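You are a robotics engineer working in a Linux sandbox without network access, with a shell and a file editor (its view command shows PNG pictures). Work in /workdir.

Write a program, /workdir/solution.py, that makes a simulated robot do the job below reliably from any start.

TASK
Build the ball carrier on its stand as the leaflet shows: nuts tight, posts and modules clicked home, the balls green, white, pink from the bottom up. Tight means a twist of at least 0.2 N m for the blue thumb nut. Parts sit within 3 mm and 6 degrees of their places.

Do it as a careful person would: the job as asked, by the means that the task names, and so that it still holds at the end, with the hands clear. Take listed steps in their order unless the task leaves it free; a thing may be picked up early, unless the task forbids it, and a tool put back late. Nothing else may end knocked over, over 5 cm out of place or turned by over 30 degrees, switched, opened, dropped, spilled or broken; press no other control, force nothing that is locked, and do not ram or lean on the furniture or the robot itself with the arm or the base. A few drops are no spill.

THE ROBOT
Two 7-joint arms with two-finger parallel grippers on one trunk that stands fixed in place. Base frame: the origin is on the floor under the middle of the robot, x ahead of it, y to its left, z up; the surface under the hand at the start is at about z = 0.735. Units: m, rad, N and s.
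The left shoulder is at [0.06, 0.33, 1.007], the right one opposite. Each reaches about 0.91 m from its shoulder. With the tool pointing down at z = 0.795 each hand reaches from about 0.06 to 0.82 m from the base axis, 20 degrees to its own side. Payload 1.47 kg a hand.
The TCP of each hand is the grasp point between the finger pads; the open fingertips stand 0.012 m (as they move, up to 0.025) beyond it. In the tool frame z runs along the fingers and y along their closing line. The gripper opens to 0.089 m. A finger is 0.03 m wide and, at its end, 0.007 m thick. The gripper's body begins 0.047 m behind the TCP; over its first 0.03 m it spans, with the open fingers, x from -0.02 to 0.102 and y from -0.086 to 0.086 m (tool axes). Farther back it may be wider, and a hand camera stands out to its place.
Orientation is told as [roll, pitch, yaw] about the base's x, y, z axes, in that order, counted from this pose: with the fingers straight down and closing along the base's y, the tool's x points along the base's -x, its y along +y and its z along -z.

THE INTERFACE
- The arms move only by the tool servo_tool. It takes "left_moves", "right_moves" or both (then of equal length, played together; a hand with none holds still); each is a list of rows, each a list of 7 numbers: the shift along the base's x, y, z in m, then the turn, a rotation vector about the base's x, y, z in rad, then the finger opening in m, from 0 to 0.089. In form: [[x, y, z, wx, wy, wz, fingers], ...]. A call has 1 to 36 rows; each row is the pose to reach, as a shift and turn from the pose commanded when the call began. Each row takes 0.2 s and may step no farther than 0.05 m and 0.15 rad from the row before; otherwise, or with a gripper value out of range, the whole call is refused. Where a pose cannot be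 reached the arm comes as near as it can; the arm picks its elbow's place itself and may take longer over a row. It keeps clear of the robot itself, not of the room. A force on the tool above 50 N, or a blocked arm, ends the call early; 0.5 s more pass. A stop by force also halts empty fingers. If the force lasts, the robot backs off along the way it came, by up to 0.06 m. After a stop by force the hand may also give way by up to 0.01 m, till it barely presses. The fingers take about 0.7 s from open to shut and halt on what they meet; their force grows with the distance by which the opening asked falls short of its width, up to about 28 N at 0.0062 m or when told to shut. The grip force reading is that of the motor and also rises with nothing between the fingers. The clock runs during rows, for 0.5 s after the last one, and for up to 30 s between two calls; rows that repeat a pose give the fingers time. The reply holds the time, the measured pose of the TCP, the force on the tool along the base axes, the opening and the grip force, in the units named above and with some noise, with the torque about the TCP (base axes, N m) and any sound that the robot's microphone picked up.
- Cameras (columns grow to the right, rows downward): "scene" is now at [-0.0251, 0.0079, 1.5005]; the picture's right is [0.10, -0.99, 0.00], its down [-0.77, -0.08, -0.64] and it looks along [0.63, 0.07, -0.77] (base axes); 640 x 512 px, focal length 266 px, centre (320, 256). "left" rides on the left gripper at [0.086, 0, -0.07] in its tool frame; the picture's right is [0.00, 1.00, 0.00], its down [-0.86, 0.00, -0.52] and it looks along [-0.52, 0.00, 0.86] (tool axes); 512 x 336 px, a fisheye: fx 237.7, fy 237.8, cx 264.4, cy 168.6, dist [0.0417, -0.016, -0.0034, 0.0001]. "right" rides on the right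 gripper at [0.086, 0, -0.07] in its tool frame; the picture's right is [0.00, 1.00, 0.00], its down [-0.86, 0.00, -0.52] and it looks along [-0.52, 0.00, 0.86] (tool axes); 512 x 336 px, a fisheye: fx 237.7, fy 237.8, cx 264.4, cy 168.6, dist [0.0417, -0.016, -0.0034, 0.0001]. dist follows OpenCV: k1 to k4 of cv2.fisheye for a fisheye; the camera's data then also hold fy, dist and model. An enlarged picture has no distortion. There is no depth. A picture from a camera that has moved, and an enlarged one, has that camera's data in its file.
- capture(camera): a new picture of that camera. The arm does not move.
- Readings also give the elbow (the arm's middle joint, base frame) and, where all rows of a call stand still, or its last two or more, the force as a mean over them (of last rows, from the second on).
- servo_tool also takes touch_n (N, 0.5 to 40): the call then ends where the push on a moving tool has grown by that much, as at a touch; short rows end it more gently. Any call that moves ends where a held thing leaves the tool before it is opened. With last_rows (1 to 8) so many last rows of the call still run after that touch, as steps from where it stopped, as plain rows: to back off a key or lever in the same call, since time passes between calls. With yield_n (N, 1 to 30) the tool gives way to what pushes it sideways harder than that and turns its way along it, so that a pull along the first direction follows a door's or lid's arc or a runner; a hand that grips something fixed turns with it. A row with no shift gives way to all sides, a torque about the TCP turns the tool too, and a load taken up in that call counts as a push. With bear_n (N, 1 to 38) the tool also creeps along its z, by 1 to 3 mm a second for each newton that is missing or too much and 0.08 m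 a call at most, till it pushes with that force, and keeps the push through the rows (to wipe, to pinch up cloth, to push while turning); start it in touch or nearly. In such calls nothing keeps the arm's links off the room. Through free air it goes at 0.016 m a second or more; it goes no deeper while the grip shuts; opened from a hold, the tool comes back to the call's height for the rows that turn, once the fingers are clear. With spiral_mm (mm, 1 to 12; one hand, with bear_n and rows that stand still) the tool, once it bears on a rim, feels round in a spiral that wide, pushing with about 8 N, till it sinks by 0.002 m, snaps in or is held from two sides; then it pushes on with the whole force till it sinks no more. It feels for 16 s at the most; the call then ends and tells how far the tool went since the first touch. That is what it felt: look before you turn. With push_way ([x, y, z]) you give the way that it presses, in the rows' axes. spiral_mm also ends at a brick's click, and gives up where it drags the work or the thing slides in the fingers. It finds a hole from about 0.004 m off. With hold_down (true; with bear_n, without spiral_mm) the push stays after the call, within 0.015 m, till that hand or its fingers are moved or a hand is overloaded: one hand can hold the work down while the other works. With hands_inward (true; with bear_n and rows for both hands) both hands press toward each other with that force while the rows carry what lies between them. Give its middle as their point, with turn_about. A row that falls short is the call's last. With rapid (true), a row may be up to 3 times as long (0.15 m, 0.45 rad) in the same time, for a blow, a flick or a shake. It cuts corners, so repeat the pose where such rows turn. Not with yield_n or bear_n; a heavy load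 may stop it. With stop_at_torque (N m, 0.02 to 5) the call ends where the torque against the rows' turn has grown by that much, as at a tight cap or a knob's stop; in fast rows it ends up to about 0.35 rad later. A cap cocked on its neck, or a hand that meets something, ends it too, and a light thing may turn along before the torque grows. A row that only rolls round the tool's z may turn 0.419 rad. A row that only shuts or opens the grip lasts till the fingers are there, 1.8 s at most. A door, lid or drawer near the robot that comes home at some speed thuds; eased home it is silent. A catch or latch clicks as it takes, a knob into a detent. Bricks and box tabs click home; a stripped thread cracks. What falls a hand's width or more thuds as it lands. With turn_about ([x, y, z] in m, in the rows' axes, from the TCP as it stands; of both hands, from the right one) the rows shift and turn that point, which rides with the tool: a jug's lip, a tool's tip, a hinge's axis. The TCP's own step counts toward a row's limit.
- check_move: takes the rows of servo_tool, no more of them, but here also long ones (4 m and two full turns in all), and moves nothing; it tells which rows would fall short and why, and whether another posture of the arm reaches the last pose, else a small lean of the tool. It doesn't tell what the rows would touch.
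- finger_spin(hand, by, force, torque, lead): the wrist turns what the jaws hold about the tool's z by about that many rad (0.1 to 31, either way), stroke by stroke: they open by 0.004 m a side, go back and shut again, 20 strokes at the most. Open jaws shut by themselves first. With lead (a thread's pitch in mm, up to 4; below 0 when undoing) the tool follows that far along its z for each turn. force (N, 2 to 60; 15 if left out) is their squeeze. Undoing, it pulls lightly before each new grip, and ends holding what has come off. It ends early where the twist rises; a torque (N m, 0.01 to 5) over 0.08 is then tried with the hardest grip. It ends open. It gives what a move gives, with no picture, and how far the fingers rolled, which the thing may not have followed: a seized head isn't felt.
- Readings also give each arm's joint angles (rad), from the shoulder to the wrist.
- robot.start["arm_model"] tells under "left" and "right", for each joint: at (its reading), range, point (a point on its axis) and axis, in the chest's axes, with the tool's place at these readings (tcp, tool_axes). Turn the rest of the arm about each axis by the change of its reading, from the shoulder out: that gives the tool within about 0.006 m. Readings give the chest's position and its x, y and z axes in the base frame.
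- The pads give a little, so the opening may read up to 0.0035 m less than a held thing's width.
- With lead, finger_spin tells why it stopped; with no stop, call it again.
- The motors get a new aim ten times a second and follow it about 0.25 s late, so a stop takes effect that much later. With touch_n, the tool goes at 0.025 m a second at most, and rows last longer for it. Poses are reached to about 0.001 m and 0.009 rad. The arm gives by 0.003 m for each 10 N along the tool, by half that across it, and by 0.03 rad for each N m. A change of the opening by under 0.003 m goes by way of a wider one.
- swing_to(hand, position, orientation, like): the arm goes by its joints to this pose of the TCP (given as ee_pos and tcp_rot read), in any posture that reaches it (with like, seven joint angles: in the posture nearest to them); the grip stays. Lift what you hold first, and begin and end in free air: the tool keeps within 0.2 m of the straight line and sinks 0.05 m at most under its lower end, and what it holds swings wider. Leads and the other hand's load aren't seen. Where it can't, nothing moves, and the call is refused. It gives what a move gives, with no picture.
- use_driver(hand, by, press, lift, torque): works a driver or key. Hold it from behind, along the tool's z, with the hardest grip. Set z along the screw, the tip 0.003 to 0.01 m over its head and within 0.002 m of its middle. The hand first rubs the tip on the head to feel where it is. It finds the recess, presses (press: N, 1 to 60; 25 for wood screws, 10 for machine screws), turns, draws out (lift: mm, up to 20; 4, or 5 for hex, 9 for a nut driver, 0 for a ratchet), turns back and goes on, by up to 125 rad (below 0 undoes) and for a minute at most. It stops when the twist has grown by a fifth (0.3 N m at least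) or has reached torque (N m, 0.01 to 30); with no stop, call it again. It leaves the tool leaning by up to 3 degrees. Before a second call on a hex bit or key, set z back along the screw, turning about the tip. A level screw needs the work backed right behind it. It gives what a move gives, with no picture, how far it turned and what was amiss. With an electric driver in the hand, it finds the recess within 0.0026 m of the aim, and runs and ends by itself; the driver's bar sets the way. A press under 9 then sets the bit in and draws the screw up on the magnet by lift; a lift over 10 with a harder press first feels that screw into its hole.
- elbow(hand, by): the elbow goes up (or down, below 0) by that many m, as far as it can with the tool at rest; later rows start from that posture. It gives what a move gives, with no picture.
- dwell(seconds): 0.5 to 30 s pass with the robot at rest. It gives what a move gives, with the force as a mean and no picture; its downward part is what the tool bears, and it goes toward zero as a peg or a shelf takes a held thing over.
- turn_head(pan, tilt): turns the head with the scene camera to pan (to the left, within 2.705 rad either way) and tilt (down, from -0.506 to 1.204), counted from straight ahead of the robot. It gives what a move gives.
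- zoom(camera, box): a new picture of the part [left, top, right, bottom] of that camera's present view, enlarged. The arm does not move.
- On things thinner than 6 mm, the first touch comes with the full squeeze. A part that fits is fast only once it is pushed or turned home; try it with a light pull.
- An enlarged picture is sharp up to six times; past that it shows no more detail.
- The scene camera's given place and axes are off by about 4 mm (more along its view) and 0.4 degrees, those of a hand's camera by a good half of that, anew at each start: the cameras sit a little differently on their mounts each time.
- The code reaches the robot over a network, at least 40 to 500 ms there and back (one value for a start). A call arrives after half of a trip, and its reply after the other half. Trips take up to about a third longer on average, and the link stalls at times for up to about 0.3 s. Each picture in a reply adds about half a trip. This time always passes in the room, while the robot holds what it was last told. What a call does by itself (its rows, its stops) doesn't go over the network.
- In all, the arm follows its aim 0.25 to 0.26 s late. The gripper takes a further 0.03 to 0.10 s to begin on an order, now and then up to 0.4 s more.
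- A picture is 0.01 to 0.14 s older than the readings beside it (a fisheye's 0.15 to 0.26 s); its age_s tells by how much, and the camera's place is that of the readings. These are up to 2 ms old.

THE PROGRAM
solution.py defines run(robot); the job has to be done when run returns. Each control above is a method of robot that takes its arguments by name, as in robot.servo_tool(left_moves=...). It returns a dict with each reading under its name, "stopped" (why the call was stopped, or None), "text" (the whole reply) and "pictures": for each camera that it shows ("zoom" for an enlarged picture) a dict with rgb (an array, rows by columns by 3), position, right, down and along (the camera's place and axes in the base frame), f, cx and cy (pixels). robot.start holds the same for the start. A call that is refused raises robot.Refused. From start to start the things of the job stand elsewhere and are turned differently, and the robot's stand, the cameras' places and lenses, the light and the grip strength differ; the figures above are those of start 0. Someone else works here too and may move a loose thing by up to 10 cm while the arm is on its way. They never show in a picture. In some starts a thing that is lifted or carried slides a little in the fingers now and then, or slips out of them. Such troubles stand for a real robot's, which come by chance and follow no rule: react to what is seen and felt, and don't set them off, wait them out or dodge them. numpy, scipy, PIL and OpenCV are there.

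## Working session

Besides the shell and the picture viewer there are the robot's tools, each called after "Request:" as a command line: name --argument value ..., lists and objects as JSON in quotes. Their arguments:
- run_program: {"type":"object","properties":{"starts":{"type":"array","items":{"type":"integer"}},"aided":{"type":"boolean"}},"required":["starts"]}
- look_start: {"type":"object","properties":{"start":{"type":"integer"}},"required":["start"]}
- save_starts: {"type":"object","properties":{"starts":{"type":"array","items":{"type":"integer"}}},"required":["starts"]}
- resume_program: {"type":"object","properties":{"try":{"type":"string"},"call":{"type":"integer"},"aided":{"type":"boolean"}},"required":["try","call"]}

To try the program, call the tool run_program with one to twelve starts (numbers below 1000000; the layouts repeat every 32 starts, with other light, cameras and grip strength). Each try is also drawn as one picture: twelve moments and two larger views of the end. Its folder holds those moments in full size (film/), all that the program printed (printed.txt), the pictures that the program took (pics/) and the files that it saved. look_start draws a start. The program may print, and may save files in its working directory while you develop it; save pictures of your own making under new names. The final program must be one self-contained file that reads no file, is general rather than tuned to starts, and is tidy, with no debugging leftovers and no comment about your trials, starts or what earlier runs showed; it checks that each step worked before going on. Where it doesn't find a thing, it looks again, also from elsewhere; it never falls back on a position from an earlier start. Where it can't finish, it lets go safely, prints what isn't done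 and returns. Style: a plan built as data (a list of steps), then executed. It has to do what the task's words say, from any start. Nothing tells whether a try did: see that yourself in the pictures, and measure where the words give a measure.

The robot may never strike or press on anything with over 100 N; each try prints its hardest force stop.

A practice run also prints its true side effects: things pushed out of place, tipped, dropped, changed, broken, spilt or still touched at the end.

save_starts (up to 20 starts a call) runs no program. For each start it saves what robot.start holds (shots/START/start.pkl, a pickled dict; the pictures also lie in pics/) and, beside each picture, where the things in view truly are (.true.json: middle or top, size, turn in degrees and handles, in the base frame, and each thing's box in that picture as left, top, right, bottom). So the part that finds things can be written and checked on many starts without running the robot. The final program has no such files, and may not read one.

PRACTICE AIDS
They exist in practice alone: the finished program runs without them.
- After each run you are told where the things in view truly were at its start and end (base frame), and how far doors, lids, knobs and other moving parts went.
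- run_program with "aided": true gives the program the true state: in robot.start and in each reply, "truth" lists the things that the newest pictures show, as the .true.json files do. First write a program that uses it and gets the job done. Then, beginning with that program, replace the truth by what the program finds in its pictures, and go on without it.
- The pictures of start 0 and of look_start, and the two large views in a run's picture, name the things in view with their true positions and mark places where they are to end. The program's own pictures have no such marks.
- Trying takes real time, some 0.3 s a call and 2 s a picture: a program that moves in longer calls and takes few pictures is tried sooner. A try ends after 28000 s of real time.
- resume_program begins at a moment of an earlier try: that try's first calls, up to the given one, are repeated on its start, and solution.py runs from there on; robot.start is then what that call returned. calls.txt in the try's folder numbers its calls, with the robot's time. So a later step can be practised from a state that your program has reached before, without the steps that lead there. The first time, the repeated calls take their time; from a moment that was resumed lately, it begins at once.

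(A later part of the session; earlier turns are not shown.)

Request:
run_program --starts '[0,1,2,3,5,7,9,11,13,17]'

```text
start 0: the program ran to its end; ended at 1620 s after 615 calls; force stops 0; side effects: none; picture: runs/017_start0/film.png
truly, at the start (base frame, m): cart chassis middle [0.537, 0.263, 0.758], turned -87.0 degrees; wheelset middle [0.432, 0.363, 0.763], turned -1.0 degrees; wheelset middle [0.661, 0.462, 0.765], turned -41.0 degrees; cart deck middle [0.526, -0.042, 0.743], turned -91.0 degrees; teal rack frame middle [0.427, 0.191, 0.74], turned -108.0 degrees; purple rack frame middle [0.673, 0.235, 0.74], turned 140.0 degrees; green cargo ball middle [0.791, -0.236, 0.761], turned -53.0 degrees; white cargo ball middle [0.661, -0.023, 0.761], turned 99.0 degrees; pink cargo ball middle [0.613, -0.305, 0.769], turned 81.0 degrees; rack cross middle [0.534, 0.48, 0.747], turned 64.0 degrees; blue thumb nut middle [0.456, -0.105, 0.742], turned 48.0 degrees; blue thumb nut middle [0.596, -0.012, 0.742], turned 75.0 degrees; drive motor middle [0.508, -0.258, 0.752], turned 173.0 degrees; battery block middle [0.434, -0.02, 0.75], turned 115.0 degrees; receiver block middle [0.401, -0.091, 0.746], turned -175.0 degrees; headlamp middle [0.436, -0.182, 0.75], turned -156.0 degrees
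truly, at the end (base frame, m): cart chassis middle [0.623, 0.116, 0.78], turned -90.0 degrees; wheelset middle [0.621, 0.22, 0.773], turned 91.0 degrees; wheelset middle [0.623, 0.0, 0.773], turned -90.0 degrees; cart deck middle [0.623, 0.11, 0.789], turned -90.0 degrees; teal rack frame middle [0.622, 0.129, 0.866], turned 90.0 degrees; purple rack frame middle [0.623, 0.13, 0.948], turned 0.0 degrees; green cargo ball middle [0.623, 0.135, 0.817], turned -38.0 degrees; white cargo ball middle [0.622, 0.128, 0.868], turned 138.0 degrees; pink cargo ball middle [0.613, -0.305, 0.769], turned 81.0 degrees; rack cross middle [0.534, 0.48, 0.747], turned 64.0 degrees; blue thumb nut middle [0.623, 0.04, 0.798], turned -69.0 degrees; blue thumb nut middle [0.622, 0.18, 0.798], turned -54.0 degrees; drive motor middle [0.636, 0.0, 0.808], turned -91.0 degrees; battery block middle [0.623, 0.072, 0.806], turned -90.0 degrees; receiver block middle [0.623, 0.072, 0.826], turned 90.0 degrees; headlamp middle [0.623, 0.23, 0.806], turned -90.0 degrees
stopped at 18 the pink ball is not where it was
calls 615 real 1314 sounds sssssssst

start 1: the program ran to its end; ended at 2024 s after 698 calls; force stops 0; side effects: cart battery is still touched; picture: runs/017_start1/film.png
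truly, at the start (base frame, m): cart chassis middle [0.537, 0.335, 0.758], turned -90.0 degrees; wheelset middle [0.834, 0.583, 0.763], turned -94.0 degrees; wheelset middle [0.679, 0.329, 0.763], turned 70.0 degrees; cart deck middle [0.506, 0.01, 0.743], turned -86.0 degrees; teal rack frame middle [0.432, 0.309, 0.74], turned -98.0 degrees; purple rack frame middle [0.411, 0.409, 0.74], turned -97.0 degrees; green cargo ball middle [0.7, -0.22, 0.761], turned -28.0 degrees; white cargo ball middle [0.722, 0.224, 0.761], turned 31.0 degrees; pink cargo ball middle [0.74, -0.108, 0.761], turned -151.0 degrees; rack cross middle [0.502, 0.538, 0.747], turned -160.0 degrees; blue thumb nut middle [0.403, 0.498, 0.742], turned -118.0 degrees; blue thumb nut middle [0.708, 0.136, 0.742], turned -118.0 degrees; drive motor middle [0.419, -0.196, 0.752], turned 131.0 degrees; battery block middle [0.4, 0.055, 0.75], turned 77.0 degrees; receiver block middle [0.518, -0.171, 0.746], turned -160.0 degrees; headlamp middle [0.552, -0.245, 0.75], turned 67.0 degrees
truly, at the end (base frame, m): cart chassis middle [0.623, 0.216, 0.78], turned -91.0 degrees; wheelset middle [0.623, 0.1, 0.773], turned -91.0 degrees; wheelset middle [0.623, 0.32, 0.773], turned 89.0 degrees; cart deck middle [0.623, 0.21, 0.789], turned -91.0 degrees; teal rack frame middle [0.432, 0.309, 0.74], turned -98.0 degrees; purple rack frame middle [0.411, 0.409, 0.74], turned -97.0 degrees; green cargo ball middle [0.7, -0.22, 0.761], turned -28.0 degrees; white cargo ball middle [0.722, 0.224, 0.761], turned 31.0 degrees; pink cargo ball middle [0.74, -0.108, 0.761], turned -151.0 degrees; rack cross middle [0.502, 0.538, 0.747], turned -160.0 degrees; blue thumb nut middle [0.622, 0.14, 0.798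], turned -111.0 degrees; blue thumb nut middle [0.624, 0.28, 0.798], turned -74.0 degrees; drive motor middle [0.419, -0.196, 0.752], turned 131.0 degrees; battery block middle [0.622, 0.166, 0.823], turned -91.0 degrees; receiver block middle [0.518, -0.171, 0.746], turned -160.0 degrees; headlamp middle [0.446, -0.094, 0.75], turned -8.0 degrees
skipped 6 the headlamp did not go home
skipped 7 no hand can bring the motor
stopped at 8 the deck could not be measured
calls 698 real 1801 sounds

start 2: the program ran to its end; ended at 1891 s after 948 calls; force stops 0; side effects: cart ball green on the floor; cart battery is still touched; picture: runs/017_start2/film.png
truly, at the start (base frame, m): cart chassis middle [0.467, 0.25, 0.758], turned -82.0 degrees; wheelset middle [0.568, 0.331, 0.765], turned 1.0 degrees; wheelset middle [0.645, 0.292, 0.765], turned 178.0 degrees; cart deck middle [0.468, -0.071, 0.743], turned -88.0 degrees; teal rack frame middle [0.356, 0.4, 0.74], turned 98.0 degrees; purple rack frame middle [0.357, 0.174, 0.74], turned -8.0 degrees; green cargo ball middle [0.364, -0.148, 0.761], turned -54.0 degrees; white cargo ball middle [0.563, -0.108, 0.769], turned 90.0 degrees; pink cargo ball middle [0.376, -0.254, 0.761], turned 45.0 degrees; rack cross middle [0.462, 0.498, 0.747], turned 42.0 degrees; blue thumb nut middle [0.633, -0.078, 0.742], turned -78.0 degrees; blue thumb nut middle [0.659, 0.1, 0.742], turned 76.0 degrees; drive motor middle [0.504, -0.328, 0.752], turned -100.0 degrees; battery block middle [0.363, -0.033, 0.75], turned 15.0 degrees; receiver block middle [0.649, 0.012, 0.746], turned 60.0 degrees; headlamp middle [0.738, -0.323, 0.75], turned 7.0 degrees
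truly, at the end (base frame, m): cart chassis middle [0.573, 0.116, 0.78], turned -91.0 degrees; wheelset middle [0.571, 0.0, 0.773], turned 89.0 degrees; wheelset middle [0.575, 0.22, 0.773], turned 89.0 degrees; cart deck middle [0.573, 0.11, 0.789], turned -92.0 degrees; teal rack frame middle [0.356, 0.4, 0.74], turned 98.0 degrees; purple rack frame middle [0.357, 0.174, 0.74], turned -8.0 degrees; green cargo ball middle [0.081, -0.343, 0.026], turned -48.0 degrees; white cargo ball middle [0.563, -0.108, 0.769], turned 90.0 degrees; pink cargo ball middle [0.376, -0.254, 0.761], turned 45.0 degrees; rack cross middle [0.462, 0.498, 0.747], turned 42.0 degrees; blue thumb nut middle [0.633, -0.078, 0.742], turned -78.0 degrees; blue thumb nut middle [0.576, 0.191, 0.804], turned -15.0 degrees; drive motor middle [0.507, -0.329, 0.752], turned -100.0 degrees; battery block middle [0.57, 0.069, 0.825], turned -92.0 degrees; receiver block middle [0.33, 0.262, 0.746], turned 147.0 degrees; headlamp middle [0.468, -0.004, 0.75], turned -5.0 degrees
skipped 4 the nut is nowhere to be seen
skipped 5 the jaws did not close on the nut
skipped 6 the deck could not be measured
skipped 7 the deck could not be measured
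stopped at 8 the deck could not be measured
calls 948 real 1568 sounds t

start 3: the program ran to its end; ended at 393 s after 190 calls; force stops 0; side effects: cart battery is still touched; picture: runs/017_start3/film.png
truly, at the start (base frame, m): cart chassis middle [0.426, 0.212, 0.758], turned -95.0 degrees; wheelset middle [0.548, 0.484, 0.763], turned -76.0 degrees; wheelset middle [0.521, 0.194, 0.763], turned 33.0 degrees; cart deck middle [0.428, -0.1, 0.743], turned -92.0 degrees; teal rack frame middle [0.598, 0.093, 0.74], turned 88.0 degrees; purple rack frame middle [0.33, 0.271, 0.74], turned -89.0 degrees; green cargo ball middle [0.429, -0.291, 0.761], turned 163.0 degrees; white cargo ball middle [0.308, -0.121, 0.761], turned -18.0 degrees; pink cargo ball middle [0.347, -0.349, 0.761], turned -17.0 degrees; rack cross middle [0.332, 0.409, 0.747], turned 171.0 degrees; blue thumb nut middle [0.32, 0.122, 0.742], turned 67.0 degrees; blue thumb nut middle [0.34, 0.068, 0.742], turned -45.0 degrees; drive motor middle [0.763, -0.319, 0.752], turned 67.0 degrees; battery block middle [0.583, -0.078, 0.75], turned 32.0 degrees; receiver block middle [0.339, -0.201, 0.746], turned -70.0 degrees; headlamp middle [0.32, 0.013, 0.75], turned -135.0 degrees
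truly, at the end (base frame, m): cart chassis middle [0.426, 0.212, 0.758], turned -95.0 degrees; wheelset middle [0.548, 0.484, 0.763], turned -76.0 degrees; wheelset middle [0.303, 0.192, 0.763], turned 91.0 degrees; cart deck middle [0.428, -0.1, 0.743], turned -92.0 degrees; teal rack frame middle [0.598, 0.093, 0.74], turned 88.0 degrees; purple rack frame middle [0.33, 0.271, 0.74], turned -89.0 degrees; green cargo ball middle [0.429, -0.291, 0.761], turned 163.0 degrees; white cargo ball middle [0.308, -0.121, 0.761], turned -18.0 degrees; pink cargo ball middle [0.347, -0.349, 0.761], turned -17.0 degrees; rack cross middle [0.332, 0.409, 0.747], turned 171.0 degrees; blue thumb nut middle [0.32, 0.122, 0.742], turned 67.0 degrees; blue thumb nut middle [0.34, 0.068, 0.742], turned -45.0 degrees; drive motor middle [0.763, -0.319, 0.752], turned 67.0 degrees; battery block middle [0.278, -0.26, 0.92], turned 2.0 degrees; receiver block middle [0.339, -0.201, 0.746], turned -70.0 degrees; headlamp middle [0.32, 0.013, 0.75], turned -135.0 degrees
stopped at 0 out of reach
calls 190 real 361 sounds

start 5: the program ran to its end; ended at 1699 s after 715 calls; force stops 0; side effects: cart ball pink is still touched; picture: runs/017_start5/film.png
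truly, at the start (base frame, m): cart chassis middle [0.435, 0.171, 0.758], turned -89.0 degrees; wheelset middle [0.583, 0.337, 0.765], turned -90.0 degrees; wheelset middle [0.614, 0.116, 0.763], turned -6.0 degrees; cart deck middle [0.428, -0.15, 0.743], turned -92.0 degrees; teal rack frame middle [0.349, 0.078, 0.74], turned 93.0 degrees; purple rack frame middle [0.325, 0.189, 0.74], turned 58.0 degrees; green cargo ball middle [0.547, -0.452, 0.761], turned -167.0 degrees; white cargo ball middle [0.315, -0.344, 0.761], turned -27.0 degrees; pink cargo ball middle [0.557, -0.088, 0.761], turned -71.0 degrees; rack cross middle [0.457, 0.413, 0.747], turned 178.0 degrees; blue thumb nut middle [0.288, -0.215, 0.742], turned 128.0 degrees; blue thumb nut middle [0.585, -0.015, 0.742], turned -120.0 degrees; drive motor middle [0.418, -0.37, 0.752], turned 71.0 degrees; battery block middle [0.309, -0.005, 0.75], turned 11.0 degrees; receiver block middle [0.383, -0.433, 0.746], turned 92.0 degrees; headlamp middle [0.728, -0.265, 0.75], turned 69.0 degrees
truly, at the end (base frame, m): cart chassis middle [0.523, 0.016, 0.78], turned -90.0 degrees; wheelset middle [0.522, -0.1, 0.773], turned -90.0 degrees; wheelset middle [0.522, 0.12, 0.773], turned 90.0 degrees; cart deck middle [0.523, 0.01, 0.789], turned -90.0 degrees; teal rack frame middle [0.523, 0.03, 0.866], turned -1.0 degrees; purple rack frame middle [0.524, 0.031, 0.948], turned 90.0 degrees; green cargo ball middle [0.524, 0.034, 0.817], turned 58.0 degrees; white cargo ball middle [0.522, 0.029, 0.869], turned -175.0 degrees; pink cargo ball middle [0.525, 0.03, 0.99], turned 155.0 degrees; rack cross middle [0.457, 0.413, 0.747], turned 178.0 degrees; blue thumb nut middle [0.523, 0.08, 0.798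], turned 23.0 degrees; blue thumb nut middle [0.585, -0.015, 0.742], turned -120.0 degrees; drive motor middle [0.536, -0.1, 0.808], turned -90.0 degrees; battery block middle [0.523, -0.028, 0.806], turned -90.0 degrees; receiver block middle [0.523, -0.028, 0.826], turned -90.0 degrees; headlamp middle [0.523, 0.13, 0.806], turned -90.0 degrees
skipped 5 no hand can bring the nut
stopped at 18 the deck could not be measured
calls 715 real 1411 sounds ssssssssttt

start 7: the program ran to its end; ended at 196 s after 96 calls; force stops 0; side effects: none; picture: runs/017_start7/film.png
truly, at the start (base frame, m): cart chassis middle [0.425, 0.183, 0.758], turned -92.0 degrees; wheelset middle [0.631, 0.383, 0.765], turned -96.0 degrees; wheelset middle [0.558, 0.291, 0.767], turned -90.0 degrees; cart deck middle [0.395, -0.135, 0.743], turned -90.0 degrees; teal rack frame middle [0.307, 0.092, 0.74], turned 120.0 degrees; purple rack frame middle [0.317, 0.355, 0.74], turned 175.0 degrees; green cargo ball middle [0.498, -0.273, 0.769], turned 3.0 degrees; white cargo ball middle [0.595, 0.165, 0.761], turned -141.0 degrees; pink cargo ball middle [0.409, -0.383, 0.761], turned 160.0 degrees; rack cross middle [0.425, 0.414, 0.747], turned 44.0 degrees; blue thumb nut middle [0.327, 0.184, 0.742], turned 60.0 degrees; blue thumb nut middle [0.352, 0.277, 0.742], turned -8.0 degrees; drive motor middle [0.66, -0.245, 0.752], turned 28.0 degrees; battery block middle [0.58, -0.071, 0.75], turned 63.0 degrees; receiver block middle [0.307, -0.202, 0.746], turned -174.0 degrees; headlamp middle [0.387, -0.308, 0.75], turned 19.0 degrees
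truly, at the end (base frame, m): cart chassis middle [0.425, 0.183, 0.758], turned -92.0 degrees; wheelset middle [0.631, 0.383, 0.765], turned -96.0 degrees; wheelset middle [0.558, 0.291, 0.767], turned -90.0 degrees; cart deck middle [0.395, -0.135, 0.743], turned -90.0 degrees; teal rack frame middle [0.307, 0.092, 0.74], turned 120.0 degrees; purple rack frame middle [0.317, 0.355, 0.74], turned 175.0 degrees; green cargo ball middle [0.498, -0.273, 0.769], turned 3.0 degrees; white cargo ball middle [0.262, -0.311, 0.761], turned -170.0 degrees; pink cargo ball middle [0.409, -0.383, 0.761], turned 160.0 degrees; rack cross middle [0.425, 0.414, 0.747], turned 44.0 degrees; blue thumb nut middle [0.327, 0.184, 0.742], turned 60.0 degrees; blue thumb nut middle [0.352, 0.277, 0.742], turned -8.0 degrees; drive motor middle [0.66, -0.245, 0.752], turned 28.0 degrees; battery block middle [0.303, -0.03, 0.75], turned 0.0 degrees; receiver block middle [0.307, -0.202, 0.746], turned -174.0 degrees; headlamp middle [0.387, -0.308, 0.75], turned 19.0 degrees
stopped at 0 out of reach
calls 96 real 194 sounds

start 9: the program ran to its end; ended at 1621 s after 580 calls; force stops 0; side effects: cart ball pink is still touched; picture: runs/017_start9/film.png
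truly, at the start (base frame, m): cart chassis middle [0.45, 0.252, 0.758], turned -95.0 degrees; wheelset middle [0.69, 0.443, 0.763], turned -177.0 degrees; wheelset middle [0.608, 0.341, 0.767], turned -90.0 degrees; cart deck middle [0.475, -0.071, 0.743], turned -92.0 degrees; teal rack frame middle [0.618, 0.217, 0.74], turned 73.0 degrees; purple rack frame middle [0.345, 0.283, 0.74], turned 122.0 degrees; green cargo ball middle [0.634, -0.06, 0.761], turned 169.0 degrees; white cargo ball middle [0.607, -0.357, 0.761], turned 45.0 degrees; pink cargo ball middle [0.662, 0.11, 0.761], turned 41.0 degrees; rack cross middle [0.489, 0.469, 0.747], turned 172.0 degrees; blue thumb nut middle [0.565, -0.005, 0.742], turned -77.0 degrees; blue thumb nut middle [0.352, -0.32, 0.742], turned -86.0 degrees; drive motor middle [0.7, -0.293, 0.752], turned -46.0 degrees; battery block middle [0.38, -0.11, 0.75], turned 123.0 degrees; receiver block middle [0.355, 0.035, 0.746], turned 41.0 degrees; headlamp middle [0.453, -0.281, 0.75], turned 179.0 degrees
truly, at the end (base frame, m): cart chassis middle [0.573, 0.116, 0.78], turned -89.0 degrees; wheelset middle [0.571, 0.22, 0.773], turned -88.0 degrees; wheelset middle [0.574, 0.0, 0.773], turned -89.0 degrees; cart deck middle [0.573, 0.11, 0.789], turned -89.0 degrees; teal rack frame middle [0.572, 0.13, 0.866], turned -89.0 degrees; purple rack frame middle [0.573, 0.13, 0.948], turned -179.0 degrees; green cargo ball middle [0.575, 0.132, 0.817], turned 5.0 degrees; white cargo ball middle [0.571, 0.129, 0.869], turned 160.0 degrees; pink cargo ball middle [0.662, 0.111, 0.94], turned 41.0 degrees; rack cross middle [0.489, 0.469, 0.747], turned 172.0 degrees; blue thumb nut middle [0.572, 0.18, 0.798],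 turned 156.0 degrees; blue thumb nut middle [0.574, 0.04, 0.798], turned -81.0 degrees; drive motor middle [0.7, -0.293, 0.752], turned -46.0 degrees; battery block middle [0.574, 0.072, 0.806], turned -90.0 degrees; receiver block middle [0.574, 0.072, 0.826], turned -89.0 degrees; headlamp middle [0.571, 0.23, 0.806], turned -89.0 degrees
skipped 7 no hand can bring the motor
stopped at 18 no clear way for the hand
calls 580 real 1303 sounds ssssssst

start 11: the program ran to its end; ended at 1506 s after 672 calls; force stops 0; side effects: none; picture: runs/017_start11/film.png
truly, at the start (base frame, m): cart chassis middle [0.521, 0.218, 0.758], turned -93.0 degrees; wheelset middle [0.715, 0.274, 0.765], turned 109.0 degrees; wheelset middle [0.536, 0.442, 0.763], turned -167.0 degrees; cart deck middle [0.513, -0.066, 0.743], turned -90.0 degrees; teal rack frame middle [0.418, 0.104, 0.74], turned -108.0 degrees; purple rack frame middle [0.419, 0.277, 0.74], turned -114.0 degrees; green cargo ball middle [0.624, -0.384, 0.761], turned 39.0 degrees; white cargo ball middle [0.74, -0.267, 0.761], turned 142.0 degrees; pink cargo ball middle [0.507, -0.361, 0.761], turned -163.0 degrees; rack cross middle [0.423, 0.445, 0.747], turned 36.0 degrees; blue thumb nut middle [0.404, -0.205, 0.742], turned 14.0 degrees; blue thumb nut middle [0.683, 0.21, 0.742], turned -130.0 degrees; drive motor middle [0.513, -0.248, 0.752], turned 103.0 degrees; battery block middle [0.612, 0.205, 0.75], turned -134.0 degrees; receiver block middle [0.7, -0.084, 0.746], turned -56.0 degrees; headlamp middle [0.413, -0.031, 0.75], turned -56.0 degrees
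truly, at the end (base frame, m): cart chassis middle [0.623, 0.066, 0.78], turned -89.0 degrees; wheelset middle [0.625, -0.05, 0.773], turned 91.0 degrees; wheelset middle [0.622, 0.17, 0.773], turned -90.0 degrees; cart deck middle [0.623, 0.061, 0.789], turned -89.0 degrees; teal rack frame middle [0.622, 0.08, 0.867], turned 91.0 degrees; purple rack frame middle [0.622, 0.081, 0.949], turned 91.0 degrees; green cargo ball middle [0.627, 0.08, 0.817], turned -99.0 degrees; white cargo ball middle [0.62, 0.08, 0.868], turned -90.0 degrees; pink cargo ball middle [0.63, 0.081, 0.92], turned -27.0 degrees; rack cross middle [0.622, 0.08, 0.966], turned 1.0 degrees; blue thumb nut middle [0.623, 0.144, 0.804], turned -21.0 degrees; blue thumb nut middle [0.624, -0.01, 0.798], turned -105.0 degrees; drive motor middle [0.638, -0.049, 0.808], turned -89.0 degrees; battery block middle [0.624, 0.023, 0.806], turned 91.0 degrees; receiver block middle [0.624, 0.023, 0.826], turned -89.0 degrees; headlamp middle [0.62, 0.181, 0.806], turned -88.0 degrees
skipped 4 the nut is nowhere to be seen
all done
calls 672 real 1299 sounds sssssssstpp

start 13: the program ran to its end; ended at 1348 s after 660 calls; force stops 0; side effects: none; picture: runs/017_start13/film.png
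truly, at the start (base frame, m): cart chassis middle [0.473, 0.34, 0.758], turned -89.0 degrees; wheelset middle [0.732, 0.57, 0.763], turned -127.0 degrees; wheelset middle [0.608, 0.391, 0.767], turned -90.0 degrees; cart deck middle [0.462, -0.006, 0.743], turned -98.0 degrees; teal rack frame middle [0.377, 0.332, 0.74], turned -143.0 degrees; purple rack frame middle [0.66, 0.22, 0.74], turned -48.0 degrees; green cargo ball middle [0.743, -0.187, 0.761], turned 44.0 degrees; white cargo ball middle [0.565, -0.319, 0.761], turned -162.0 degrees; pink cargo ball middle [0.653, 0.066, 0.761], turned -175.0 degrees; rack cross middle [0.37, 0.207, 0.747], turned -170.0 degrees; blue thumb nut middle [0.357, -0.124, 0.742], turned -13.0 degrees; blue thumb nut middle [0.343, 0.069, 0.742], turned -77.0 degrees; drive motor middle [0.457, -0.204, 0.752], turned -71.0 degrees; battery block middle [0.343, -0.006, 0.75], turned -97.0 degrees; receiver block middle [0.58, 0.01, 0.746], turned 87.0 degrees; headlamp middle [0.67, -0.273, 0.75], turned -19.0 degrees
truly, at the end (base frame, m): cart chassis middle [0.644, -0.13, 0.772], turned 176.0 degrees; wheelset middle [0.528, -0.122, 0.768], turned -4.0 degrees; wheelset middle [0.747, -0.139, 0.763], turned 175.0 degrees; cart deck middle [0.638, -0.13, 0.781], turned 176.0 degrees; teal rack frame middle [0.377, 0.332, 0.74], turned -143.0 degrees; purple rack frame middle [0.394, 0.549, 0.74], turned 90.0 degrees; green cargo ball middle [0.674, -0.052, 0.761], turned 154.0 degrees; white cargo ball middle [0.372, -0.322, 0.761], turned -149.0 degrees; pink cargo ball middle [0.393, 0.131, 0.761], turned 170.0 degrees; rack cross middle [0.37, 0.207, 0.747], turned -170.0 degrees; blue thumb nut middle [0.708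, -0.135, 0.789], turned 140.0 degrees; blue thumb nut middle [0.568, -0.124, 0.792], turned 74.0 degrees; drive motor middle [0.528, -0.135, 0.803], turned 176.0 degrees; battery block middle [0.601, -0.127, 0.799], turned -4.0 degrees; receiver block middle [0.601, -0.127, 0.819], turned 175.0 degrees; headlamp middle [0.758, -0.139, 0.796], turned 176.0 degrees
stopped at 13 no hand can bring the post
calls 660 real 1322 sounds ssssssssp

start 17: the program ran to its end; ended at 2417 s after 1005 calls; force stops 0; side effects: cart battery is still touched; picture: runs/017_start17/film.png
truly, at the start (base frame, m): cart chassis middle [0.498, 0.341, 0.758], turned 94.0 degrees; wheelset middle [0.713, 0.553, 0.763], turned -36.0 degrees; wheelset middle [0.631, 0.242, 0.763], turned -104.0 degrees; cart deck middle [0.469, -0.047, 0.743], turned -89.0 degrees; teal rack frame middle [0.345, 0.145, 0.74], turned 27.0 degrees; purple rack frame middle [0.362, 0.38, 0.74], turned -158.0 degrees; green cargo ball middle [0.693, -0.287, 0.761], turned -27.0 degrees; white cargo ball middle [0.655, 0.018, 0.761], turned -166.0 degrees; pink cargo ball middle [0.441, 0.14, 0.761], turned -82.0 degrees; rack cross middle [0.39, 0.488, 0.747], turned 106.0 degrees; blue thumb nut middle [0.334, -0.14, 0.742], turned 167.0 degrees; blue thumb nut middle [0.345, 0.242, 0.742], turned -15.0 degrees; drive motor middle [0.399, -0.252, 0.752], turned 169.0 degrees; battery block middle [0.382, -0.067, 0.75], turned 72.0 degrees; receiver block middle [0.322, -0.226, 0.746], turned -11.0 degrees; headlamp middle [0.49, -0.25, 0.75], turned 74.0 degrees
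truly, at the end (base frame, m): cart chassis middle [0.573, 0.116, 0.78], turned -90.0 degrees; wheelset middle [0.573, 0.0, 0.773], turned -90.0 degrees; wheelset middle [0.574, 0.22, 0.773], turned -90.0 degrees; cart deck middle [0.573, 0.11, 0.789], turned -90.0 degrees; teal rack frame middle [0.345, 0.145, 0.74], turned 27.0 degrees; purple rack frame middle [0.362, 0.38, 0.74], turned -158.0 degrees; green cargo ball middle [0.693, -0.287, 0.761], turned -27.0 degrees; white cargo ball middle [0.412, 0.24, 0.761], turned -151.0 degrees; pink cargo ball middle [0.441, 0.14, 0.761], turned -82.0 degrees; rack cross middle [0.39, 0.488, 0.747], turned 106.0 degrees; blue thumb nut middle [0.573, 0.18, 0.798], turned 50.0 degrees; blue thumb nut middle [0.347, 0.245, 0.742], turned -15.0 degrees; drive motor middle [0.399, -0.256, 0.752], turned 169.0 degrees; battery block middle [0.574, 0.073, 0.826], turned -91.0 degrees; receiver block middle [0.322, -0.226, 0.746], turned -11.0 degrees; headlamp middle [0.49, -0.245, 0.75], turned 75.0 degrees
skipped 5 the deck could not be measured
skipped 6 the deck could not be measured
skipped 7 the deck could not be measured
stopped at 8 the deck could not be measured
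calls 1005 real 1980 sounds
```

```bash
cd /workdir && ls && wc -l src/*.py && cat dev/lg.sh
```

```text
__pycache__
dev
pics
runs
shots
solution.py
src
start0
  223 src/10_geometry.py
  118 src/20_parts.py
  245 src/30_vision.py
   74 src/35_search.py
  221 src/40_arm.py
  241 src/50_world.py
   45 src/60_plan.py
  227 src/70_eyes.py
  247 src/80_handling.py
  123 src/85_choosing.py
   44 src/90_build.py
 1808 total
#!/bin/bash
# lg.sh run fromstep tostep [pattern]
grep -v "doubt" /workdir/runs/$1/log.txt | sed 's/the commanded pose.*//; s/stopped in row [0-9]* ([a-z]* hand)://; s/servo_tool//; s/ elbow / e/; s/the [a-z]* tool went since the first touch/went/; s/it sank and bears again, or is held from two sides/SANK/; s/ heard: [a-z]*$//' | awk -v a="STEP $2 " -v b="STEP $3 " 'index($0,a){p=1} index($0,b){p=0} p' | grep -E "${4:-.}" | cut -c1-190
```

```bash
cd /workdir && cat src/10_geometry.py src/20_parts.py
```

```text
import re
from dataclasses import dataclass, replace
from functools import cached_property, lru_cache
from itertools import islice, product

import cv2
import numpy as np
from scipy.spatial import cKDTree
from scipy.spatial.transform import Rotation

MM = 0.001
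TABLE_Z = 0.735
UP = np.array([0.0, 0.0, 1.0])


# ---------------------------------------------------------------- geometry

def pose(position=(0, 0, 0), yaw=0.0, rotation=None):
    """A 4x4 pose from a position and either a yaw or a rotation matrix."""
    result = np.eye(4)
    result[:3, :3] = turn(UP * yaw) if rotation is None else rotation
    result[:3, 3] = position
    return result


def turn(rotation_vector):
    return Rotation.from_rotvec(rotation_vector).as_matrix()


def turn_between(start, end):
    """The rotation vector (base axes) that takes one pose's axes to another's."""
    return Rotation.from_matrix(end[:3, :3] @ start[:3, :3].T).as_rotvec()


def moved(start, shift=(0, 0, 0), rotation_vector=(0, 0, 0)):
    """A pose shifted, and turned about its own origin, in base axes."""
    return pose(start[:3, 3] + shift, rotation=turn(rotation_vector) @ start[:3, :3])


def apply(frame, points):
    return np.asarray(points) @ frame[:3, :3].T + frame[:3, 3]


def inverse(frame):
    return pose(-frame[:3, :3].T @ frame[:3, 3], rotation=frame[:3, :3].T)


def yaw_of(frame):
    return np.arctan2(frame[1, 0], frame[0, 0])


def length(vectors):
    return np.linalg.norm(vectors, axis=-1)


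def unit(vectors):
    return vectors / np.maximum(length(vectors), 1e-12)[..., None]


def dot(a, b):
    return np.sum(a * b, axis=-1)


def wrap(angle, period=2 * np.pi):
    return (angle + period / 2) % period - period / 2


# ------------------------------------------------------------------ shapes

AXES = {"z": np.eye(3), "y": turn([-np.pi / 2, 0, 0]), "x": turn([0, np.pi / 2, 0])}


@dataclass
class Solid:
    """A block with rounded corners and rims. Rods, rings and balls are special cases.

    One without thickness is a mark: a patch of colour on a face. One without a
    colour hides things and is in the way, but its outline is not looked for.
    """
    colour: str
    frame: np.ndarray
    half: np.ndarray
    corner: float = 0.0
    rim: float = 0.0
    bore: float = 0.0


def block(colour, centre, size, corner=0.0, rim=0.0, degrees=(0, 0, 0)):
    """A block, turned by a rotation vector in degrees; all other measures are in mm."""
    return Solid(colour, pose(np.multiply(centre, MM), rotation=turn(np.radians(degrees))),
                 np.multiply(size, MM / 2), corner * MM, rim * MM)


def rod(colour, centre, diameter, height, axis="z", rim=0.0, bore=0.0):
    """A cylinder or ring; all measures are in mm."""
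    return Solid(colour, pose(np.multiply(centre, MM), rotation=AXES[axis]),
                 np.multiply([diameter, diameter, height], MM / 2),
                 diameter * MM / 2, rim * MM, bore * MM / 2)


def contour(half_x, half_y, corner, pitch):
    """Points and outward normals round a rounded rectangle."""
    points, normals = [], []
    inner = np.array([half_x - corner, half_y - corner, 0.0])
    for quarter in range(4):
        out, ahead = turn(UP * quarter * np.pi / 2).T[:2]
        side = abs(inner @ ahead)
        for t in spread(2 * side, pitch):
            points.append(out * (abs(inner @ out) + corner) + ahead * side * t)
            normals.append(out)
        for t in spread(corner * np.pi / 2, pitch, 3 * (corner > 2 * MM)):
            normal = turn(UP * (t + 1) * np.pi / 4) @ out
            points.append(inner * np.sign(np.round(out + ahead)) + normal * corner)
            normals.append(normal)
    return np.reshape(points, (-1, 3)), np.reshape(normals, (-1, 3))


def spread(span, pitch, least=0):
    """Evenly spaced values in (-1, 1), one for each pitch of the span."""
    count = max(least, int(span / pitch + 0.47))
    return (2 * np.arange(count) + 1) / max(count, 1) - 1


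def solid_edges(solid, pitch):
    """Samples on a solid's edges: core point, tangent, both faces' normals, rounding."""
    a, b, h = solid.half
    rims = [(*contour(a, b, solid.corner, pitch), solid.rim)]
    if solid.bore:
        points, normals = contour(solid.bore, solid.bore, solid.bore, pitch)
        rims.append((points, -normals, 0.0))
    edges = []
    for points, normals, rounding in rims:
        for side in (1, -1) if h else (1,):
            for point, normal in zip(points, normals):
                core = point - rounding * normal + UP * side * (h - rounding)
                edges.append((core, np.cross(UP, normal), UP * side, normal, rounding))
    for sx, sy in ((1, 1), (1, -1), (-1, 1), (-1, -1)):
        for t in spread(2 * (h - solid.rim), pitch):
            core = [sx * (a - solid.corner), sy * (b - solid.corner), t * (h - solid.rim)]
            edges.append((core, UP, [sx, 0, 0], [0, sy, 0], solid.corner))
    axes = solid.frame[:3, :3]
    return [(apply(solid.frame, core), axes @ tangent, axes @ first, axes @ second,
             rounding, solid.colour, h == 0) for core, tangent, first, second, rounding in edges]


def solid_skin(solid, pitch):
    """Points all over a solid's outside."""
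    lines = [np.linspace(-half, half, int(2 * half / pitch) + 2) for half in solid.half]
    points = np.stack(np.meshgrid(*lines), -1).reshape(-1, 3)
    points = points[np.any(np.abs(points) >= solid.half, 1)]
    for rounding, axes in ((solid.corner, [1, 1, 0]), (solid.rim, [1, 1, 1])):
        core = np.where(axes, np.clip(points, rounding - solid.half, solid.half - rounding), points)
        points = core + unit(points - core) * np.minimum(length(points - core), rounding)[:, None]
    return apply(solid.frame, points[length(points[:, :2]) >= solid.bore])


class Shape:
    """A rigid thing made of solids: gives distances to it, and samples of its edges and skin."""

    def __init__(self, solids, pitch=2.5):
        self.pitch = pitch * MM
        self.solids = [s for s in solids if s.half[2] > 0]
        self.frames = np.array([inverse(s.frame) for s in self.solids])
        self.halves = np.array([s.half for s in self.solids])
        self.corners, self.rims, self.bores = np.array(
            [(s.corner, s.rim, s.bore) for s in self.solids]).T
        self.solid_colours = np.array([s.colour for s in self.solids])
        boxes = np.array([apply(s.frame, list(product((-1, 1), repeat=3)) * s.half) for s in self.solids])
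        self.lows, self.highs, self.hull = boxes.min(1), boxes.max(1), boxes.reshape(-1, 3)
        self.low, self.high = self.hull.min(0), self.hull.max(0)
        self.middle = (self.low + self.high) / 2
        self.radius = length(self.hull - self.middle).max()
        edges = [e for s in solids if s.colour for e in solid_edges(s, self.pitch)]
        self.edges = [np.array(column) for column in zip(*edges)]

    @cached_property
    def skin(self):
        return np.vstack([solid_skin(solid, max(self.pitch, 4 * MM)) for solid in self.solids])

    def distances(self, points):
        """Signed distance from each point (shape frame) to each solid."""
        local = np.tensordot(points, self.frames[:, :3, :3], (-1, -1)) + self.frames[:, :3, 3]
        x = np.abs(local[..., 0]) - self.halves[:, 0] + self.corners
        y = np.abs(local[..., 1]) - self.halves[:, 1] + self.corners
        flat = quadrant_distance(x, y) - self.corners
        if self.bores.any():
            inside = self.bores - np.hypot(local[..., 0], local[..., 1])
            flat = np.where(self.bores > 0, np.maximum(flat, inside), flat)
        z = np.abs(local[..., 2]) - self.halves[:, 2]
        return quadrant_distance(flat + self.rims, z + self.rims) - self.rims

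    def gap(self, frame, points, enough):
        """The distance to the nearest of the points, told only up to what is enough."""
        local = apply(inverse(frame), points)
        near = local[within(local, self.low - enough, self.high + enough)]
        near = near[within(near[:, None], self.lows - enough, self.highs + enough).any(1)]
        return self.distances(near).min(initial=enough)

    def struck(self, frame, starts, directions):
        """For each ray the index of the solid that it meets first, or -1."""
        starts = apply(inverse(frame), starts)
        directions = directions @ frame[:3, :3]
        nearest = dot(self.middle - starts, directions)
        miss = length(starts + nearest[:, None] * directions - self.middle)
        along = np.maximum(nearest - self.radius, 0.0)
        result = np.full(len(starts), -1)
        live = np.flatnonzero((miss < self.radius) & (nearest > -self.radius))
        while len(live):
            gaps = self.distances(starts[live] + along[live, None] * directions[live])
            gap = gaps.min(1)
            result[live[gap < 0]] = gaps.argmin(1)[gap < 0]
            along[live] += np.maximum(gap, 2 * MM)
            live = live[(gap >= 0) & (along[live] < nearest[live] + self.radius)]
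        return result


def within(points, low, high):
    inside = (points > low) & (points < high)
    return inside[..., 0] & inside[..., 1] & inside[..., 2]


def quadrant_distance(x, y):
    return np.hypot(np.maximum(x, 0), np.maximum(y, 0)) + np.minimum(np.maximum(x, y), 0)
# ------------------------------------------------------------------- parts
# Measures are in mm. Each frame has its origin under the part's middle; on the
# carrier, x runs from the bumper to the tail.

BOTH = (-1, 1)
SQUARE = [(a * 26, b * 26) for a in BOTH for b in BOTH]      # the rack's posts
RACK_X = -20
STUDS_X = (-70, 70)
AXLES_X = (-110, 110)
HOLDER_X = (-69, -23, 23, 69)


def ring_frame(colour, hole):
    return Shape([rod(colour, (0, 0, 5), 64.4, 10, bore=55)]
                 + [rod(colour, (x, y, 5), 18.5, 10, bore=hole) for x, y in SQUARE])


def ball(colour):
    return Shape([rod(colour, (0, 0, 26), 52, 52, rim=26)])


def post(x=0, z=0):
    return [rod("", (x, 0, z - 4.5), 8, 10), rod("cream", (x, 0, z + 35), 15.2, 70),
            rod("cream", (x, 0, z + 111), 11.8, 82), rod("cream", (x, 0, z + 163.5), 7.1, 23, rim=1.5)]


SHAPES = {
    "chassis": Shape(
        [block("purple", (-136, 0, 11), (12, 54, 17), 2, 2), block("dark", (0, 0, 2), (164, 38, 4)),
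         rod("not dark", (30.5, 0, 4), 13, 0)]
        + [block("dark", (0, side * 23, 12), (260, 8, 24)) for side in BOTH]
        + [rod("dark", (x, 0, 11), 14, 22) for x in STUDS_X]
        + [rod("not dark", (x, 0, 33.8), 7.8, 23.6, rim=0.8) for x in STUDS_X], 3.5),
    "wheelset": Shape(
        [rod("cream", (0, 0, 27.5), 14, 34, "y"), rod("", (0, 0, 27.5), 6, 116, "y")]
        + [rod("dark", (0, side * 48, 27.5), diameter, width, "y")
           for side in BOTH for diameter, width in ((55.6, 12), (51, 18.4))], 3),
    "deck": Shape(
        [block("grey", (0, 0, 5), (260, 54, 10), 4), block("grey", (RACK_X, 0, 5), (70, 70, 10), 4)]
        + [rod("dark", (x, side * 20, 10), 5.5, 0)
           for x in (-100, -90, -80, -70, -60, 60, 70, 80, 90) for side in BOTH]
        + [rod("dark", (RACK_X + x, y, 10), 9, 0) for x, y in SQUARE]
        + [rod("dark", (x, 0, 10), 9.3, 0) for x in STUDS_X]
        + [rod("dark", (x, side * y, 12.1), 6, 8.2, rim=1.5)
           for x, y in ((-116, 8), (38, 16), (110, 12)) for side in BOTH], 3.5),
    "nut": Shape([rod("blue", (0, 0, 8.8), 26, 10, rim=0.3), rod("", (0, 0, 2), 15, 4),
                  rod("brass", (0, 0, 14), 12.1, 0)], 1.2),
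    "headlamp": Shape([block("red", (0, 0, 15), (21, 29.1, 30), 2, 2),
                       rod("not red", (-15, 0, 18), 19, 8, "x")], 1.6),
    "motor": Shape(
        [rod("white", (0, -7.3, 22.2), 23.8, 31.4, "y"), rod("brass", (0, 18.2, 22.2), 24.6, 19.6, "y"),
         rod("orange", (0, 47.3, 22.2), 23, 13.6, "y", rim=0.5), rod("", (0, 34, 22.2), 4, 14, "y"),
         rod("dark", (0, -25.3, 22.2), 20, 4.6, "y"), block("dark", (0, 0, 3.8), (23, 39, 7.6), 1, 1),
         block("", (0, 0, 10), (17, 35, 7))], 2),
    "battery": Shape([block("yellow", (0, 0, 12), (34, 52, 24), 1.5, 1.5)]
                     + [rod("yellow", (0, side * 12, 25), 6, 10, rim=2) for side in BOTH], 2),
    "receiver": Shape([block("pale", (0, 0, 11), (34, 48, 22), 1.5, 1.5),
                       block("teal", (0, 0, 22), (24, 16, 0))], 2),
    "post": Shape(post(), 2),
    "teal frame": ring_frame("teal", 13.4),
    "purple frame": ring_frame("purple", 8.2),
    "green ball": ball("green"),
    "white ball": ball("white"),
    "pink ball": ball("pink"),
    "cross": Shape([rod("orange", (0, 0, 12), 17.7, 24, rim=2)]
                   + [rod("orange", (x, y, 3), 17.6, 6, bore=8.3) for x, y in SQUARE]
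                   + [block("orange", (0, 0, 3), (65, 17.6, 6), degrees=UP * side * 45) for side in BOTH]),
    "stand": Shape([block("wood", (0, 0, 2), (151, 64.4, 4)), block("wood", (0, 0, 11), (110, 57.6, 22)),
                    rod("not wood", (-30, 0, 26.4), 6.6, 8.8, rim=1),
                    rod("not wood", (30, 0, 26.4), 13.2, 8.8, rim=1)]
                   + [rod("not wood", (a * 67, b * 20.2, 5), 7.1, 0) for a in BOTH for b in BOTH], 3),
    "post holder": Shape([block("wood", (0, 0, 7.5), (189.6, 32.3, 15))], 3),
    "ball tray": Shape([block("wood", (0, 0, 2), (230, 46, 4))]
                       + [rod("wood", (x, 0, 6), 34, 4, bore=27) for x in (-82, 0, 82)], 4),
    "wheel tray": Shape([block("wood", (0, 0, 2), (159.7, 123.7, 4))]
                        + [block("wood", (x, side * 50, 6), (5, 22, 4))
                           for x in (-63, -25, 25, 63) for side in BOTH], 4),
    "gear": Shape([rod("purple", (0, 0, 5), 62, 10), rod("purple", (0, 0, 13), 22, 26)], 3),
    "leaflet": Shape([block("white", (76, 0, 131), (2, 420, 300), degrees=(0, 30, 0)),
                      block("", (112, 0, 60), (80, 410, 120))], 8),
}

SHAPES["full post holder"] = Shape(
    SHAPES["post holder"].solids + [solid for x in HOLDER_X for solid in post(x, 15)], 4)
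LOOKS = {"post holder": "full post holder"}      # things that are best known by what they hold

# How often a thing looks the same in a full turn; 0 for one that is round.
FOLDS = {"chassis": 1, "deck": 1, "headlamp": 1, "motor": 1, "stand": 1, "leaflet": 1,
         "wheelset": 2, "battery": 2, "receiver": 2, "post holder": 2, "full post holder": 2,
         "ball tray": 2, "wheel tray": 2, "teal frame": 4, "purple frame": 4, "cross": 4}


@dataclass(frozen=True)
class Grip:
    """Where the jaws take a part; measures are in mm in its frame, angles in degrees."""
    middle: tuple           # of the contact
    width: float
    depth: float            # of the fingertips beyond the middle
    floor: float            # no corner of a finger goes lower
    yaws: tuple             # of the tool; at 0 the jaws close along y
    rolls: tuple = (0,)     # about an axis round which the part is the same


ALONG_Y, ALONG_X, ANY_WAY = (0, 180), (90, 270), tuple(range(0, 360, 15))
GRIPS = {
    "chassis": [Grip((x, 0, 14), 54, depth, 3, ALONG_Y) for depth in (10, 3) for x in (-5, -25, 15)],
    "wheelset": [Grip((0, 0, 27.5), 14, 5.5, 14, ALONG_X, (0, -15, 15, -30, 30, -45, 45))],
    "deck": [Grip((x, 0, 6.5), width, 5, 1.3, ALONG_Y) for x, width in ((-1, 70), (-22, 70), (35, 54))],
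    "nut": [Grip((0, 0, 9), 26, 6, 2.5, ANY_WAY)],
    "headlamp": [Grip((0, 0, 18), 29.1, 12, 4, ALONG_Y)],
    "motor": [Grip((0, 3, 22), 24, 10, 10, ALONG_X)],
    "battery": [Grip((0, 0, 14), 52, 10, 3, ALONG_Y), Grip((0, 0, 14), 34, 10, 3, ALONG_X)],
    "receiver": [Grip((0, 0, 13), 48, 9, 3, ALONG_Y), Grip((0, 0, 13), 34, 9, 3, ALONG_X)],
    "post": [Grip((0, 0, 130), 11.8, 20, 0, ANY_WAY)],
    "cross": [Grip((0, 0, 16), 17.7, 8, 7.5, ANY_WAY)],
    **{f"{colour} frame": [Grip((0, 0, 6.5), 64.4, 5, 1.3, ALONG_Y + ALONG_X)] for colour in ("teal", "purple")},
    **{f"{colour} ball": [Grip((0, 0, 26), 52, 8, 12, ANY_WAY)] for colour in ("green", "white", "pink")},
}
```

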